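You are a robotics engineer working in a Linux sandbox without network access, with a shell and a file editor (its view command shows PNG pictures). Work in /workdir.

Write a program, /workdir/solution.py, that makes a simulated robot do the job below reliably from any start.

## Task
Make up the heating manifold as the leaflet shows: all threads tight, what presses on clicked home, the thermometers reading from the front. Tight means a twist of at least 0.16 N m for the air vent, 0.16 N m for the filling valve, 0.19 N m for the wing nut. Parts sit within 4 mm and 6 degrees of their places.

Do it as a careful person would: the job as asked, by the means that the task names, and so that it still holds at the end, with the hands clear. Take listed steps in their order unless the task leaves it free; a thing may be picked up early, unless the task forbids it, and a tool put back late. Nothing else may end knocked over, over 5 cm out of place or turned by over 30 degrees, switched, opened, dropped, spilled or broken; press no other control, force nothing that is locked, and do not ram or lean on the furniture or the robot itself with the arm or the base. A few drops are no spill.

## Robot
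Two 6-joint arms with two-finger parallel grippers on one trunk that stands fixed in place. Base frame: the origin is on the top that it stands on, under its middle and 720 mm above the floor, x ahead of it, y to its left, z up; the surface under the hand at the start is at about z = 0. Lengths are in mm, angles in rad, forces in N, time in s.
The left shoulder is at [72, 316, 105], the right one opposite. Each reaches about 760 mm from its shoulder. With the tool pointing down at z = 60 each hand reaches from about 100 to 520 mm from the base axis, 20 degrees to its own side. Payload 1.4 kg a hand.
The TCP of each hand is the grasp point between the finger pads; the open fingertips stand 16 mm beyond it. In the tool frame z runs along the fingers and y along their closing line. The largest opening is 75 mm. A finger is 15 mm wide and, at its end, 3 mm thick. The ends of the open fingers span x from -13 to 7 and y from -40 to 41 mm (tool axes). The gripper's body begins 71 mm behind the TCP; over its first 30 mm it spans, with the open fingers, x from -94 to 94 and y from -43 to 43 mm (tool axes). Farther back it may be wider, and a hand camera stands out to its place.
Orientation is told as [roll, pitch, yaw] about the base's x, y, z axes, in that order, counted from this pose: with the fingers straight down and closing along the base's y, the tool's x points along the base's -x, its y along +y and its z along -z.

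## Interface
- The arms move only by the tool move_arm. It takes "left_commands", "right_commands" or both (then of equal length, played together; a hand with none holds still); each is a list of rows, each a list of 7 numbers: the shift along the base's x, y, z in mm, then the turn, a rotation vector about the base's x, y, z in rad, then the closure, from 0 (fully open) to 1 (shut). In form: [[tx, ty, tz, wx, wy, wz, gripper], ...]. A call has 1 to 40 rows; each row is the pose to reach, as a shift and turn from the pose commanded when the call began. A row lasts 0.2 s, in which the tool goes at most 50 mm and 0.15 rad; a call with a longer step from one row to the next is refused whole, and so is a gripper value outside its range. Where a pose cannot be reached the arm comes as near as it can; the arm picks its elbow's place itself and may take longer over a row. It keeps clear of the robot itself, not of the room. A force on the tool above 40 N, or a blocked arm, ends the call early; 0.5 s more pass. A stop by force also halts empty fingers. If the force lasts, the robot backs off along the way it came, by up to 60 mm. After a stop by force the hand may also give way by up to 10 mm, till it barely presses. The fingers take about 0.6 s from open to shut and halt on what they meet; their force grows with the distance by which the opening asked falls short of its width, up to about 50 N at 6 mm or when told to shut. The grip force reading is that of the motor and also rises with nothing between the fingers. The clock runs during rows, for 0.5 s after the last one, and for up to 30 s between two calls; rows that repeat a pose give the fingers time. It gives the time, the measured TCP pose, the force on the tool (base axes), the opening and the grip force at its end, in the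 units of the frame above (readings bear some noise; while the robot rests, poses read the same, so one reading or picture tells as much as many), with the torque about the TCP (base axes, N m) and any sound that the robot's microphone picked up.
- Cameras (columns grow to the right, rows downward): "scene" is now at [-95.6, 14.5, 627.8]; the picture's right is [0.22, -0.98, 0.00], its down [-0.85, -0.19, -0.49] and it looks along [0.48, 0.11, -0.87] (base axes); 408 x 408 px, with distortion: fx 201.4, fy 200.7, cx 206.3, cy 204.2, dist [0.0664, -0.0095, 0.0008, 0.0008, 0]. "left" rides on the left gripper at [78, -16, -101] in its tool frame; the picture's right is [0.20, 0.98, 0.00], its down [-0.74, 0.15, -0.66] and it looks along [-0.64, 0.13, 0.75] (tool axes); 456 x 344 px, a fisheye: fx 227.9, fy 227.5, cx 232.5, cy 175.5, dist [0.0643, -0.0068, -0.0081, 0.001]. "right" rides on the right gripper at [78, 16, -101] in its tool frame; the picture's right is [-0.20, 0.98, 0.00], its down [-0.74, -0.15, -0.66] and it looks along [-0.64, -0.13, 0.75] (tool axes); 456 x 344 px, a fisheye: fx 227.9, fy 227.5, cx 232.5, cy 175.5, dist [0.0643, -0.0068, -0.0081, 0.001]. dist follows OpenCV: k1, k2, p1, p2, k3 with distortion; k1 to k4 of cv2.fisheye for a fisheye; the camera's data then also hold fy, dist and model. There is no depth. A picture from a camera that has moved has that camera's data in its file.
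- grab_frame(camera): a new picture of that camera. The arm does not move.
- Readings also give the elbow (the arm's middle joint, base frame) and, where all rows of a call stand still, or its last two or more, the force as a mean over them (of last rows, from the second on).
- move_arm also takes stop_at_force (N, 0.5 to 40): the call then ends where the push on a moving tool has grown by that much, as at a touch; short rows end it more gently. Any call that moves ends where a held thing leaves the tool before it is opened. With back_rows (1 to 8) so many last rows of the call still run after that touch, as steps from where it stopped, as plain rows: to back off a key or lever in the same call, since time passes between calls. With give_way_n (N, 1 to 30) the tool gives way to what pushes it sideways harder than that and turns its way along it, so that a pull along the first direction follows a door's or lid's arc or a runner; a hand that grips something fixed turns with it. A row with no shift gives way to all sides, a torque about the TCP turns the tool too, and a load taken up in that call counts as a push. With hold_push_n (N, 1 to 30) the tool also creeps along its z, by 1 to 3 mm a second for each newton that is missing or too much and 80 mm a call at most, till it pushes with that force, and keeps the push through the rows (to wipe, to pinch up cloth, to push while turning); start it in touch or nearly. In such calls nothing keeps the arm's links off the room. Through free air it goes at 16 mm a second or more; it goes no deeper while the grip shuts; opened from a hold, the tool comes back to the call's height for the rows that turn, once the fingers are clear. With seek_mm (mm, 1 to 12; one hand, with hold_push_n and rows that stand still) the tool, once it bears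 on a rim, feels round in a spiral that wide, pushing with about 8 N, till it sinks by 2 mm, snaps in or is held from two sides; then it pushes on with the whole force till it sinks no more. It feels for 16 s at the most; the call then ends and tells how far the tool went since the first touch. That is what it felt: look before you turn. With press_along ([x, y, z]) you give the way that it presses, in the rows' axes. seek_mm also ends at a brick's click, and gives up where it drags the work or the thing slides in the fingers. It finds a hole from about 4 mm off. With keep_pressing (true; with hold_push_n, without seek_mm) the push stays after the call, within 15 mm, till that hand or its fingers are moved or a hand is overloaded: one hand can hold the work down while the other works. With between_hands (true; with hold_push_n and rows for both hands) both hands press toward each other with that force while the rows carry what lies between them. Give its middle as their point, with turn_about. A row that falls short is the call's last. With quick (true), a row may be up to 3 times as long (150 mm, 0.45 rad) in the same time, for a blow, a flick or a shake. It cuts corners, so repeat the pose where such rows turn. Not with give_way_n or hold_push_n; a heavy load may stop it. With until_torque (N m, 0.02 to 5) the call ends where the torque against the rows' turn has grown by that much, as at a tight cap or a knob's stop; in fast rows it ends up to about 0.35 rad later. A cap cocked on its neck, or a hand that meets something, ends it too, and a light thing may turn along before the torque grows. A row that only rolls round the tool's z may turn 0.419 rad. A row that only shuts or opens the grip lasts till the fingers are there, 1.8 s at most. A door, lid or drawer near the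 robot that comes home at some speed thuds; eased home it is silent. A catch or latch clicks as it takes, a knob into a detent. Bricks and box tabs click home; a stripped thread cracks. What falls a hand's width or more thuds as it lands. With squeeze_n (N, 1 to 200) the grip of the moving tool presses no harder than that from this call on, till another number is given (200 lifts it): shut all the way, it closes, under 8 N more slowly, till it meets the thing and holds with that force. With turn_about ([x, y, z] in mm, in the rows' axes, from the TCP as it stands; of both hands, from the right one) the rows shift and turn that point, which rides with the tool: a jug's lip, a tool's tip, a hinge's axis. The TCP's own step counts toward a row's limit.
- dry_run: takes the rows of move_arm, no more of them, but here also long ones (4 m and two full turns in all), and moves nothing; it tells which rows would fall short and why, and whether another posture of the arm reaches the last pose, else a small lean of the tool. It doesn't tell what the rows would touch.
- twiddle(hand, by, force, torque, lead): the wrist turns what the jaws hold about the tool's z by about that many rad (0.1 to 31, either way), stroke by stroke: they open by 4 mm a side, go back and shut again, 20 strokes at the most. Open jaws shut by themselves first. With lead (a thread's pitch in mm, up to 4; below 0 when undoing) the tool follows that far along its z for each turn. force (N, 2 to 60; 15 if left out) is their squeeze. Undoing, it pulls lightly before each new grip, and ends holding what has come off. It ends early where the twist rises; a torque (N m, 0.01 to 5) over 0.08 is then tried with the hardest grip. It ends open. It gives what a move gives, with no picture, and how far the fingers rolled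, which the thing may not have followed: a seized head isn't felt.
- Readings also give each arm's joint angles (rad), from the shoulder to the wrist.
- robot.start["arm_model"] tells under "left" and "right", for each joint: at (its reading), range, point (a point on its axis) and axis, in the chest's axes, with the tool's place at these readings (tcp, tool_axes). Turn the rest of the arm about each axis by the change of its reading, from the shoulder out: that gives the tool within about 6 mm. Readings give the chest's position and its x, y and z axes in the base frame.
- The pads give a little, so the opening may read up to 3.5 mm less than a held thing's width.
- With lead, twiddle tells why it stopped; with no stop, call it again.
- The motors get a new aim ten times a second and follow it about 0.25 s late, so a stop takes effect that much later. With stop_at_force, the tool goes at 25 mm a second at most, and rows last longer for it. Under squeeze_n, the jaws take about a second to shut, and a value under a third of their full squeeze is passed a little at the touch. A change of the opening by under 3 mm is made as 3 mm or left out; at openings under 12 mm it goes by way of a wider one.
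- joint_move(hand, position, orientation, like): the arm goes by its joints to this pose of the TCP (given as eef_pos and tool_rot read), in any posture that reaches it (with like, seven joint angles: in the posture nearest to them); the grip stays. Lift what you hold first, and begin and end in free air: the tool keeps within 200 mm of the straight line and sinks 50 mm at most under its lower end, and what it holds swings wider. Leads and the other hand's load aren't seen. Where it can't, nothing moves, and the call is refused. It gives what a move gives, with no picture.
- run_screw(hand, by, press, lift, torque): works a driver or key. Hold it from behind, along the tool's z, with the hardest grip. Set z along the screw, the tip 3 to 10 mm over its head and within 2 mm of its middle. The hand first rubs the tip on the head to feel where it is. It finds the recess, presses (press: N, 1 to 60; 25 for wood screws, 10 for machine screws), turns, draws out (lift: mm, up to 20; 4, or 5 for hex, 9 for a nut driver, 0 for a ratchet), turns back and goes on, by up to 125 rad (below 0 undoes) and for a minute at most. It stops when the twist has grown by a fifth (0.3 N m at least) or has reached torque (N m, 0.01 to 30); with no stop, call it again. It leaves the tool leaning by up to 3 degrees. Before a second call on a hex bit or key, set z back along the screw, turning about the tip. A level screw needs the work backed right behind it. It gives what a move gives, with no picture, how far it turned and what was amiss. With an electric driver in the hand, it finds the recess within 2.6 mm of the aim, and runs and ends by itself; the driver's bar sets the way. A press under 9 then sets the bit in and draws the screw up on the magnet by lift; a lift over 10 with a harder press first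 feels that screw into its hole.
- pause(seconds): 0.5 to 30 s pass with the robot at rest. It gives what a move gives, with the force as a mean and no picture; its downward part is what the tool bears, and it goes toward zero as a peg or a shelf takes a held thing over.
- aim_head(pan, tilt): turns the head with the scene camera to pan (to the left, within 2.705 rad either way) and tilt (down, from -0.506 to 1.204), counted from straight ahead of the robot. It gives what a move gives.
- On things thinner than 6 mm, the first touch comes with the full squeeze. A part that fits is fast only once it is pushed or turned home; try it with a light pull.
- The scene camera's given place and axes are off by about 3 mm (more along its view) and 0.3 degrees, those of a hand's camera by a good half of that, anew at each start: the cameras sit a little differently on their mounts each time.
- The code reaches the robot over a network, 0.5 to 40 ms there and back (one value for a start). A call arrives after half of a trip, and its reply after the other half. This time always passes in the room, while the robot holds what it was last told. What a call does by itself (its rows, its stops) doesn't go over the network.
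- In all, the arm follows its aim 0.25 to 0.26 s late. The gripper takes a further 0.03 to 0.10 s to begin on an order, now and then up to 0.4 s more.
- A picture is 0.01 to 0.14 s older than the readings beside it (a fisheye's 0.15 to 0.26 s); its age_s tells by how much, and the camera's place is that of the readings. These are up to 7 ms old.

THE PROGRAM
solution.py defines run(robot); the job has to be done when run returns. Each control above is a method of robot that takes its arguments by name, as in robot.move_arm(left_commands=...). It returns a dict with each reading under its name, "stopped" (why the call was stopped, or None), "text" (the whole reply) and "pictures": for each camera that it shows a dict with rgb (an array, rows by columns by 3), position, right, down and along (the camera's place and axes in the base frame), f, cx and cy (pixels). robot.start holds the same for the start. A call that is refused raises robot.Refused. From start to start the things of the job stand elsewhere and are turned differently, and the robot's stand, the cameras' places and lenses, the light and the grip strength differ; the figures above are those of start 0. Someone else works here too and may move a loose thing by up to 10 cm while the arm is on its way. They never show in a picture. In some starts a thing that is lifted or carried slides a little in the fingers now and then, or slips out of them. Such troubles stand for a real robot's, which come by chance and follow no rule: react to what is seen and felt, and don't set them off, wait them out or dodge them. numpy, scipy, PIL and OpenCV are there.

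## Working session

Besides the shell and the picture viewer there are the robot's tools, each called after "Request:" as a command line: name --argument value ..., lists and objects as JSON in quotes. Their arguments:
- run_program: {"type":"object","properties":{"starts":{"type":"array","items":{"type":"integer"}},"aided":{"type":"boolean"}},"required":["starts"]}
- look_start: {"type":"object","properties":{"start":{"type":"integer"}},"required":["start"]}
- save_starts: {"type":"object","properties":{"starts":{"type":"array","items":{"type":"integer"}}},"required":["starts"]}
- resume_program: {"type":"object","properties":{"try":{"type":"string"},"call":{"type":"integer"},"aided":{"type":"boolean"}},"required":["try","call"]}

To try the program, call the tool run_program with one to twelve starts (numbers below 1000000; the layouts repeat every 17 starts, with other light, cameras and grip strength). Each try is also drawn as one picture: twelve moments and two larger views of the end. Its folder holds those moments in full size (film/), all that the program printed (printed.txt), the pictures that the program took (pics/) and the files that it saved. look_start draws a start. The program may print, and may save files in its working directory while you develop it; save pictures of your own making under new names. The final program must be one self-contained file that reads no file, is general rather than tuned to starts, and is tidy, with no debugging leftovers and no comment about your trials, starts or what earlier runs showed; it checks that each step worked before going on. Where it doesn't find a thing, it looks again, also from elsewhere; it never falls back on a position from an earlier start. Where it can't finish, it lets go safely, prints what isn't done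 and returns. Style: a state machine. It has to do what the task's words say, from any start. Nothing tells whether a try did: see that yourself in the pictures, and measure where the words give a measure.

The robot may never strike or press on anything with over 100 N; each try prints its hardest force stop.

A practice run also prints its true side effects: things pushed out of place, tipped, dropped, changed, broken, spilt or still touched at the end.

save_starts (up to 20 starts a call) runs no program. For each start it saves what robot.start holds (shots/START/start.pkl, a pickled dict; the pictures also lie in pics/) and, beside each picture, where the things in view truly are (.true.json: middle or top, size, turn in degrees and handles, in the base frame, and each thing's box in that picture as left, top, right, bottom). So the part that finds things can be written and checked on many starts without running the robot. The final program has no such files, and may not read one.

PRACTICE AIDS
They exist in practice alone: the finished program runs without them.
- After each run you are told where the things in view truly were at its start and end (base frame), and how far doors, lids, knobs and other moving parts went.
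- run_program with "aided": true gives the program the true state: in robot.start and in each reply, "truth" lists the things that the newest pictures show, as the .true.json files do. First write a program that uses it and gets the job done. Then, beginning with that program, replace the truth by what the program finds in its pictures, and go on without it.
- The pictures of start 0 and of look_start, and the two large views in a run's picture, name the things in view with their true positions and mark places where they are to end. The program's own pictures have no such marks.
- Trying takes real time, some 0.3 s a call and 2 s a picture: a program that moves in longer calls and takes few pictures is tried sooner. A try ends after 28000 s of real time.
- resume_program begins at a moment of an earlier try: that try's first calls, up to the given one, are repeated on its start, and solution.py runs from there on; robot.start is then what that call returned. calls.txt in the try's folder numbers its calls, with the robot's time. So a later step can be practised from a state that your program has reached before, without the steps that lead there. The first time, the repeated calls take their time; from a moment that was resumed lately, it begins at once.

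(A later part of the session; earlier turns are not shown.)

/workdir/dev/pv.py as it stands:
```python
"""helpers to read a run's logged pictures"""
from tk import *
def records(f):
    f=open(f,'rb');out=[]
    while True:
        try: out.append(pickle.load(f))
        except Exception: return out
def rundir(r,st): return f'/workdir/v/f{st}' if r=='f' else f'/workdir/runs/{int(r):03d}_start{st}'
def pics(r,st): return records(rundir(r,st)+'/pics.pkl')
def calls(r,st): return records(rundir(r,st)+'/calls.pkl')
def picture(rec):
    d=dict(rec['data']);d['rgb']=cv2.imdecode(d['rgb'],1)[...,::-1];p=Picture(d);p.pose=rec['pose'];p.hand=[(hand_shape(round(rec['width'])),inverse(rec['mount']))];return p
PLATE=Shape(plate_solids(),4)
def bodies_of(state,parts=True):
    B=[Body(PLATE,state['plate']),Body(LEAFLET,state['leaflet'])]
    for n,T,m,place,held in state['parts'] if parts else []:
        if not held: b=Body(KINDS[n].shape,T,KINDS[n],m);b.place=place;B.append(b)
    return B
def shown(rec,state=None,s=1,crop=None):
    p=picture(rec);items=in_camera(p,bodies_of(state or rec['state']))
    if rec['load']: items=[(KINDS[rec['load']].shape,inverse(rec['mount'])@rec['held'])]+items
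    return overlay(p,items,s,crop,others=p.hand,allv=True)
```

```bash
cd /workdir && ls runs | tail -12; cat dev/lg.sh dev/ed.py dev/p1.py; grep -n -A38 "PLAN flow meter" runs/014_start0*/log.txt | cut -c1-190 | grep -v "jog\|remeasure" | head -60
```

```text
012_start0
012_start2
012_start5
012_start6
013_start1
013_start2
013_start4
013_start6
014_start0
014_start2
014_start4
014_start6
#!/bin/bash
# lg.sh RUN ST [from to] : compact log
f=$(printf "/workdir/runs/%03d_start%d/log.txt" $1 $2)
awk -v a=${3:-0} -v b=${4:-99999} '/^ *[0-9]+ +[0-9]+ /{n=$2} n>=a && n<=b' $f | grep -v "^  File\|^    [a-z~^]\|^     *[~^]\|^$\|Traceback" | grep -v "! [a-z_]* stops so far[^/]*$" | sed 's/ sd \[.*\] w/ w/; s/  */ /g; s/0\.\([0-9][0-9][0-9]\)/.\1/g' | cut -c1-${W:-170}
def sub(f,a,b,n=1):
    f=f if '/' in f else next(p for p in __import__('glob').glob('/workdir/src/*.py') if p.split('/')[-1].startswith(f))
    s=open(f).read(); assert s.count(a)>=1,(f,a); assert n!=1 or s.count(a)==1,('twice',f,a); open(f,'w').write(s.replace(a,b))
def between(f,a,b,new):
    """replace from the start of a up to (not including) b"""
    f=f if '/' in f else next(p for p in __import__('glob').glob('/workdir/src/*.py') if p.split('/')[-1].startswith(f))
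    s=open(f).read(); i=s.index(a); j=s.index(b,i+1) if b else len(s); open(f,'w').write(s[:i]+new+s[j:])
"""offline planner test on surveyed layouts"""
from pv import *
def goals(plate):
    G=[('control unit',shift(UNIT_X,0,PLATE_TOP)),('red bar',shift(BAR_X,0,19)),('blue bar',shift(-BAR_X,0,19))]
    G+=[('clamp',shift(0,y,44)) for y in (120,-120)]+[('wing nut',shift(0,y,61)) for y in (120,-120)]
    G+=[('flow meter',shift(BAR_X,y,58)) for y in CIRCUITS]+[('actuator',shift(-BAR_X,y,58)) for y in CIRCUITS]
    G+=[('red thermometer',shift(BAR_X,160,61)),('blue thermometer',shift(-BAR_X,160,61)),('filling valve',shift(-BAR_X,-160,61)),('air vent',shift(BAR_X,-160,61))]
    return [(n,plate@T) for n,T in G]
def test(st,L):
    s0=pickle.load(open(f'/workdir/shots/{st%17}/start.pkl','rb'));b=Bench(type('R',(),dict(start=s0)));room=b.room
    room.plate=Body(b.plate,L['plate']);room.leaflet=Body(LEAFLET,L['leaflet']);room.parts=[Body(KINDS[p[0]].shape,p[1],KINDS[p[0]],1) for p in L['parts']]
    for a in b.arms: a.q=PARKED.copy()
    out=[]
    for n,goal in goals(L['plate']):
        C=[p for p in room.parts if p.kind.name==n and p.place is None]
        if not C: out.append(n+' none');continue
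        part=C[0];txt=n+' (%d,%d)'%tuple(part.middle[:2]);t=time.time()
        for k in range(5):
            m=b.planner.plan(part,goal)
            if m is None: txt+=' FAIL';break
            G=part.kind.grasps[m.number];i,c=b.planner.placing(m.arm,part,m.targets,G,part.kind.widths[m.number],m.final)
            if i is None: txt+=' NOPLACE';break
            txt+=' | %s %.1f t%d>%d'%(m.arm.hand[0],m.cost,np.degrees(np.arccos(-(part.pose@G)[2,2])),np.degrees(np.arccos(-(i@G)[2,2])))+'L'*int(part.kind.loose[m.number]);part.pose=i;part.pose=part.settled(part.middle+EZ)
            if m.final: break
            txt+=' (%d,%d)'%tuple(part.middle[:2])
        part.pose=goal;part.place=1;out.append(txt+' %.0fs'%(time.time()-t))
    return out
if __name__=='__main__':
    for a in sys.argv[1:]:
        r,st=a.split(':');print(a);print('\n'.join(test(int(st),pickle.load(open(rundir(r,int(st))+'/state.pkl','rb')))))
216: 526 311 PLAN flow meter [451 284 28.1] left cost 0.334 final True tilt 0.131
223- 540 319      lower 8.62 -> 0.328
224- 542 320   grip flow meter miss [-0.7 0.4 -0.0|0.009 -0.027 -0.003] above 0.328 off [0.2 0.6 0.3|0.017 -0.021 0.001] width 27 of 28 49.8
225- 544 321   lifted: force [1.97 0.17 -0.35] aim-q [0.001 -0.029 0.003 0.021 -0 0.001]
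226- 544 322    hold flow meter sup 1 n 39 moved [0.4 0.1 -0.5|0.018 -0.009 -0.002] sd [0.2 0.2 0.5|0.008 0.009 0.009] w 27
227- 550 325    hold flow meter sup 0.965 n 34.9 moved [0.009 0.035 -0.141 -0.001 -0.002 0] sd [0.2 0.2 0.5|0.008 0.009 0.009] w 27
228- 550 325    manifold sup 0.84 n 607 off [-1.0 -2.1 -0.9|-0.001 0.003 0.001]
229- 550 325    base sup 0.896 n 174 off [-0.3 0.1 0.0|-0.000 0.002 -0.001]
230- 550 325    SEEN part-seat [0.9 1.1 33.5|-0.038 -0.073 0.006]
231- 554 327    hold flow meter sup 0.937 n 34.2 moved [0.16 -0.04 0.038 -0.001 0.004 -0] sd [0.2 0.2 0.6|0.008 0.009 0.009] w 27
232- 554 327    manifold sup 0.823 n 557 off [-0.0 -1.3 -1.1|-0.001 0.001 0.005]
233- 554 327    base sup 0.887 n 155 off [-0.2 0.3 0.1|0.000 -0.006 -0.002]
234- 554 327    SEEN part-seat [0.8 0.2 19.6|-0.023 -0.034 -0.009]
239- 563 331   steered [-0.1 -0.3 -0.0|0.014 0.005 -0.007]
240- 565 332      lower 22.4 -> 9.02
241- 567 333      lower 9.02 -> 8.91
242- 567 333   lowered [-0.3 -0.3 6.9|-0.017 -0.002 0.006] force [-3.4 1.48 3.67]
243- 567 334    hold flow meter sup 1 n 35.7 moved [0.076 -0.035 -0.043 -0.001 0.001 0] sd [0.2 0.2 0.6|0.008 0.009 0.009] w 27
244- 567 334    manifold sup 0.839 n 538 off [0.1 -0.9 -2.0|-0.000 0.002 0.005]
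245- 567 334    base sup 0.934 n 154 off [-0.2 0.3 0.1|0.000 -0.002 -0.001]
246- 567 334    SEEN part-seat [-1.5 -0.9 7.6|-0.018 -0.007 0.005]
247- 586 335     ! move_arm the left tool went since the first touch: [-0.3, -0.1, -0.2]
248- 586 335    SEEK 19.5 [-0.3 -0.1 6.6|-0.010 -0.030 0.004] F [-1.23 0.03 8.7] M [-0.01 -0.06 -0.02] w 27
249- 586 336    hold flow meter sup 1 n 40 moved [-0.133 0.024 -0.001 -0.004 -0.008 0] sd [0.2 0.2 0.6|0.008 0.009 0.009] w 27
250- 586 336    manifold sup 0.863 n 554 off [-0.1 -0.2 -2.2|-0.001 0.008 0.006]
251- 586 336    base sup 0.911 n 143 off [0.063 0.106 -0.087 -0.001 -0.007 -0.001]
252- 586 336    SEEN part-seat [-1.5 -0.9 7.6|-0.015 -0.033 0.003]
253- 604 337     ! move_arm the left tool went since the first touch: [0.3, 0.4, -0.1]
254- 604 337    SEEK 17.2 [-0.6 -1.5 7.7|-0.029 -0.028 0.003] F [-0.93 0 8.76] M [-0.06 -0.08 0] w 27
```

```bash
cd /workdir && for s in 0 2 4 6; do echo "== $s"; grep -h "PLAN\|lowered\|SEEK\|eased\|seated\|TROUBLE\|snap\|Trouble:" runs/014_start$s/log.txt | grep -A0 -v "^ *raise" | sed 's/  */ /g; s/0\.\([0-9][0-9][0-9]\)/.\1/g; s/ M \[.*//; s/cost.*final//' | cut -c1-125 | grep -v "PLAN.*False" | head -42; done
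```

```text
== 0
 244 154 PLAN red bar [182 450 26.7] left  True tilt .398
 291 179 lowered [-0.1 -0.2 1.7|.014 -.005 -.007] force [-1.57 1.08 -5.05]
 296 183 eased [0.6 1.0 2.9|.014 -.008 -.004] F [-0.61 0.3 -6.24]
 300 187 seated red bar sup .901 n 232 in plate [55.0 -0.2 19.0|.000 -.004 -.001]
 300 187 PLAN blue bar [115 6.97 27.6] left  True tilt .393
 336 210 lowered [0.1 -1.0 1.7|.004 .010 .003] force [-0.81 1.28 -4.64]
 342 214 eased [0.7 -0.4 2.0|-.000 .004 -.004] F [-0.06 -0.14 -6.06]
 346 218 seated blue bar sup .945 n 285 in plate [-54.9 -0.8 18.7|.001 -.004 -.004]
 346 218 PLAN clamp [448 -223 8.53] right  True tilt 0
 384 238 lowered [-1.8 -0.1 3.4|.008 .014 -.001] force [-1.95 -1.22 3.06]
 391 242 eased [2.0 0.8 4.0|.013 .032 -.007] F [0.49 0.3 -0.35]
 396 246 seated clamp sup .663 n 73.6 in plate [-0.4 -120.0 46.9|-.005 .007 -.001]
 432 268 PLAN filling valve [451 475 20.5] left  True tilt .262
 466 288 lowered [-1.0 -0.7 4.8|.016 -.032 -.003] force [-2.64 3.96 2.09]
 487 290 SEEK 20.4 [1.6 3.8 2.8|-.034 -.018 .004] F [0.44 2.18 7.86]
<run_path>.Trouble: the manifold cannot be made out
 526 311 PLAN flow meter [451 284 28.1] left  True tilt .131
 567 333 lowered [-0.3 -0.3 6.9|-.017 -.002 .006] force [-3.4 1.48 3.67]
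 586 335 SEEK 19.5 [-0.3 -0.1 6.6|-.010 -.030 .004] F [-1.23 0.03 8.7]
 604 337 SEEK 17.2 [-0.6 -1.5 7.7|-.029 -.028 .003] F [-0.93 0 8.76]
 619 347 eased [-0.4 -0.7 5.8|-.025 -.000 .005] F [0.52 -2.54 12.5]
 623 351 seated flow meter sup .834 n 40.6 in plate [55.8 72.9 57.8|.009 -.028 -2.618]
 623 351 PLAN red thermometer [519 279 13] left  True tilt 0.13
 652 370 lowered [0.2 -0.7 5.1|-.020 -.009 -.005] force [-3.28 0.79 3.98]
 671 372 SEEK 18.2 [1.3 -1.1 2.7|-.021 -.004 -.004] F [-0.94 0.32 8.45]
 676 376 ! move_arm heard: snap
 678 377 eased [1.0 0.1 -1.6|-.012 .010 -.003] F [-2.02 1.77 10.1]
 682 381 seated red thermometer sup 1 n 49.6 in plate [55.5 160.2 61.0|-.003 .010 -.015]
 699 392 TROUBLE there is no room to set the air vent down
<run_path>.Trouble: there is no room to set the air vent down
 770 433 TROUBLE the fingers did not close on the wing nut as they should
 783 441 TROUBLE the right arm was stopped (stopped in row 2 (right hand): the force on the tool passed its limit at 40 N (th
 865 492 TROUBLE the fingers did not close on the wing nut as they should
 868 495 TROUBLE the wing nut lies otherwise than thought
== 2
 213 139 PLAN red bar [220 172 25.9] left  True tilt .524
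 255 165 lowered [0.3 0.0 1.8|-.015 .011 .004] force [-2.28 1.49 -5.14]
 260 169 eased [-0.9 1.4 2.0|-.005 .010 .002] F [-0.2 -0.29 -5.59]
 264 173 seated red bar sup 0.92 n 244 in plate [54.6 1.4 19.6|.005 .015 .002]
 280 184 TROUBLE there is no room to set the blue bar down
<run_path>.Trouble: there is no room to set the blue bar down
 284 186 PLAN clamp [238 -531 8.53] right  True tilt 0
 324 210 lowered [-1.3 1.9 2.7|-.005 -.020 .004] force [-2.21 -0.63 3.41]
 329 214 eased [-0.8 0.1 4.0|-.003 -.009 -.002] F [0.11 0.32 -0.38]
 333 218 seated clamp sup .797 n 92.8 in plate [-0.0 -119.0 45.9|-.007 -.042 -.021]
 369 241 PLAN filling valve [443 482 19.8] left  True tilt .006
<run_path>.Trouble: the manifold cannot be made out
 397 257 PLAN flow meter [358 185 28.1] left  True tilt .393
 429 276 lowered [0.4 -0.4 7.5|-.026 .012 .079] force [-1.54 1.21 5.03]
 448 278 SEEK 18.7 [-1.0 -3.5 6.9|-.065 -.023 .087] F [-0.04 1.06 8.67]
 466 280 SEEK 18.6 [1.4 0.5 8.5|-.078 -.056 .099] F [0.48 1.2 8.8]
<run_path>.Trouble: the left arm was stopped (stopped in row 3 (left hand): the force on the tool passed its limit at 49 N (t
 482 291 PLAN red thermometer [476 149 13.1] left  True tilt .131
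 517 315 lowered [-0.1 -1.3 19.5|.004 -.054 .001] force [-3.25 2.07 8.63]
 534 317 SEEK 17.2 [1.8 3.2 20.5|.001 -.064 .001] F [-0.9 1.1 8.86]
 551 319 SEEK 17.3 [-6.5 1.1 21.2|-.006 -.055 .006] F [-0.51 0.78 8.85]
 565 329 eased [-7.7 2.7 17.6|-.016 -.023 .004] F [0.25 0.12 10.8]
 569 333 seated red thermometer sup .093 n 3.48 in plate [54.9 160.5 61.0|.003 .002 .003]
 634 374 TROUBLE the air vent is not where it was
 690 407 TROUBLE the wing nut is not where it was
 700 412 TROUBLE the wing nut is not where it was
== 4
 227 124 PLAN red bar [233 106 25.9] right  True tilt .262
 259 142 lowered [-2.1 -1.0 2.0|-.005 -.002 -.003] force [-1.22 -0.76 -5.65]
 264 146 eased [-1.2 -0.3 2.0|-.002 -.007 -.002] F [-0.72 -0.27 -6.22]
 268 150 seated red bar sup .843 n 300 in plate [54.7 -0.2 19.2|.004 .004 -.001]
 268 150 PLAN blue bar [192 -487 25.9] right  True tilt .524
 313 173 lowered [-1.5 1.5 2.0|-.001 .010 .003] force [-1.16 -1.02 -3.35]
 322 177 eased [-0.7 0.1 1.7|-.004 -.001 -.001] F [-0.1 0.15 -5.72]
 330 181 seated blue bar sup .709 n 164 in plate [-55.7 -0.8 19.6|-.004 .009 .003]
 330 181 PLAN clamp [447 -460 8.53] right  True tilt 0
 367 203 lowered [-1.0 -1.2 3.8|.012 .010 -.001] force [-2.16 -0.07 3.79]
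 374 207 eased [-1.1 -0.5 5.7|.010 .015 -.002] F [-0.51 -0.13 -0.76]
 380 211 seated clamp sup .732 n 60.8 in plate [-0.2 -120.3 47.2|.013 .008 3.138]
 419 233 PLAN filling valve [251 146 22.6] right  True tilt .001
 461 255 lowered [-0.8 -0.0 6.1|-.006 -.018 .018] force [-2.25 -0.4 7.59]
 479 257 SEEK 17.5 [-0.9 -0.8 6.7|.019 -.018 .013] F [-0.34 -1.03 8.14]
 686 374 seated filling valve sup .964 n 54.9 in plate [-55.5 -162.4 58.2|.010 -.006 -.003]
 686 374 PLAN flow meter [377 243 29.5] left  True tilt .521
 691 377 TROUBLE the left arm has no clear way
 691 377 PLAN flow meter [377 243 29.5] left  True tilt .531
 691 377 TROUBLE the left arm has no clear way
 691 377 PLAN flow meter [377 243 29.5] left  True tilt .526
 691 377 TROUBLE the left arm has no clear way
 691 377 PLAN flow meter [377 243 29.5] left  True tilt .525
 691 377 TROUBLE the left arm has no clear way
 691 377 PLAN flow meter [377 243 29.5] left  True tilt .528
 691 377 TROUBLE the left arm has no clear way
 691 377 PLAN flow meter [377 243 29.5] left  True tilt .531
 691 377 TROUBLE the left arm has no clear way
 691 377 PLAN flow meter [377 243 29.5] left  True tilt 0.53
 739 398 lowered [0.2 -0.5 7.4|-.035 -.003 .168] force [-2.36 2.65 3.23]
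 748 400 ! move_arm the left tool went since the first touch: [1.7, -2.7, -9.3] / heard: snap / stopped in row 2 (left hand):
 748 400 SEEK 8.7 [-0.9 -4.4 -0.9|-.058 -.012 .166] F [-0.95 1.6 7.8]
 764 410 eased [1.0 -4.1 -1.5|-.061 -.020 .160] F [-0.72 1.57 1.68]
 770 414 seated flow meter sup 1 n 48.9 in plate [55.1 72.7 58.0|.007 -.060 -2.354]
 770 414 PLAN red thermometer [451 55.7 13.1] left  True tilt .262
<run_path>.Trouble: there is no room to set the red thermometer down
 852 468 PLAN air vent [231 128 29.5] right  True tilt .003
 912 499 lowered [-0.0 2.3 9.0|.127 -.043 -.396] force [-1.87 -2.1 9.31]
 930 501 SEEK 17.9 [0.1 4.7 9.9|.154 -.034 -.412] F [-1.39 -2.16 8.28]
<run_path>.Trouble: the manifold cannot be made out
1162 612 TROUBLE the right arm has no clear way
1162 612 TROUBLE the right arm has no clear way
== 6
 235 147 PLAN red bar [255 152 27.8] left  True tilt 0.52
 277 171 lowered [0.0 -0.2 2.3|-.008 .024 -.002] force [-2.35 1.38 -5.28]
 282 175 eased [0.2 2.3 2.0|.008 .011 -.006] F [-1.68 0.96 -6.71]
 285 179 seated red bar sup .806 n 219 in plate [54.3 1.9 19.8|.006 .010 .003]
 285 179 PLAN blue bar [224 -287 25.9] right  True tilt .524
 337 203 lowered [0.1 5.4 19.5|.039 -.025 .001] force [-4.17 -3.7 5.66]
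 358 205 SEEK 20.8 [-1.5 7.7 19.4|.104 -.011 .009] F [-1.02 -0.46 3.47]
 373 207 SEEK 15.1 [-3.2 2.4 13.4|.069 -.027 .024] F [-0.35 1.31 3.13]
 382 211 eased [-3.1 2.7 13.8|.102 -.028 .032] F [-0.58 0.23 -1.08]
 T = b.measure_seated(part, arm.look(), base)
 File "solution.py", line 1919, in measure_seated
<run_path>.Trouble: the manifold cannot be made out
 390 215 PLAN clamp [388 -469 8.53] right  True tilt .131
 427 237 lowered [-0.5 0.9 25.3|.000 -.021 .002] force [-3.24 -1.22 14.6]
 446 239 SEEK 19 [0.5 -2.1 27.7|.015 -.011 -.011] F [0.09 -0.07 8.9]
 465 241 SEEK 19.2 [-1.1 -0.3 26.8|-.001 -.024 -.010] F [0.54 0.33 8.5]
 471 245 eased [-1.5 0.5 28.2|-.018 -.017 -.010] F [-0.33 -1.86 2.33]
 476 249 seated clamp sup .568 n 52.6 in plate [0.2 -118.5 45.4|-.004 -.020 .032]
 536 282 PLAN filling valve [185 154 20.9] right  True tilt 0
 586 308 lowered [-1.2 1.0 4.2|-.008 -.014 -.072] force [-1.82 -0.91 5.68]
<run_path>.Trouble: the manifold cannot be made out
 654 351 PLAN flow meter [385 222 28.1] left  True tilt .393
 714 381 lowered [15.0 -0.2 6.3|-.024 -.000 .042] force [-3.76 1.94 2.91]
 734 383 SEEK 19.9 [12.7 -4.7 7.9|-.024 .014 .044] F [-0.79 1.11 8.96]
 754 385 SEEK 19.5 [13.1 -2.1 7.9|-.048 -.016 .048] F [-0.22 1.52 8.94]
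<run_path>.Trouble: the left arm was stopped (stopped in row 3 (left hand): the force on the tool passed its limit at 42 N (t
 770 396 PLAN red thermometer [411 161 14.4] left  True tilt .139
 805 419 lowered [0.1 -0.4 15.5|-.019 -.017 -.003] force [-3.4 2.29 7.21]
 823 421 SEEK 18.4 [4.5 -1.0 16.7|-.017 -.030 -.003] F [-0.82 0.74 8.75]
 841 423 SEEK 18.3 [0.1 0.7 17.1|-.019 -.046 -.006] F [-0.52 0.55 9.19]
 856 433 eased [2.8 -0.7 16.2|-.040 -.039 .001] F [1.49 -0.82 9.03]
 860 437 seated red thermometer sup .183 n 9.24 in plate [53.6 159.3 61.3|.022 -.001 .003]
 892 457 PLAN air vent [231 131 28.8] right  True tilt .006
 940 484 lowered [-1.2 -0.2 2.2|.022 -.005 -.048] force [-1.92 -0.75 4.32]
1123 597 seated air vent sup .798 n 91.8 in plate [54.5 -159.9 59.6|.003 .008 .781]
1130 601 TROUBLE the right arm was stopped (it fell short)
1141 607 TROUBLE the wing nut lies otherwise than thought
```

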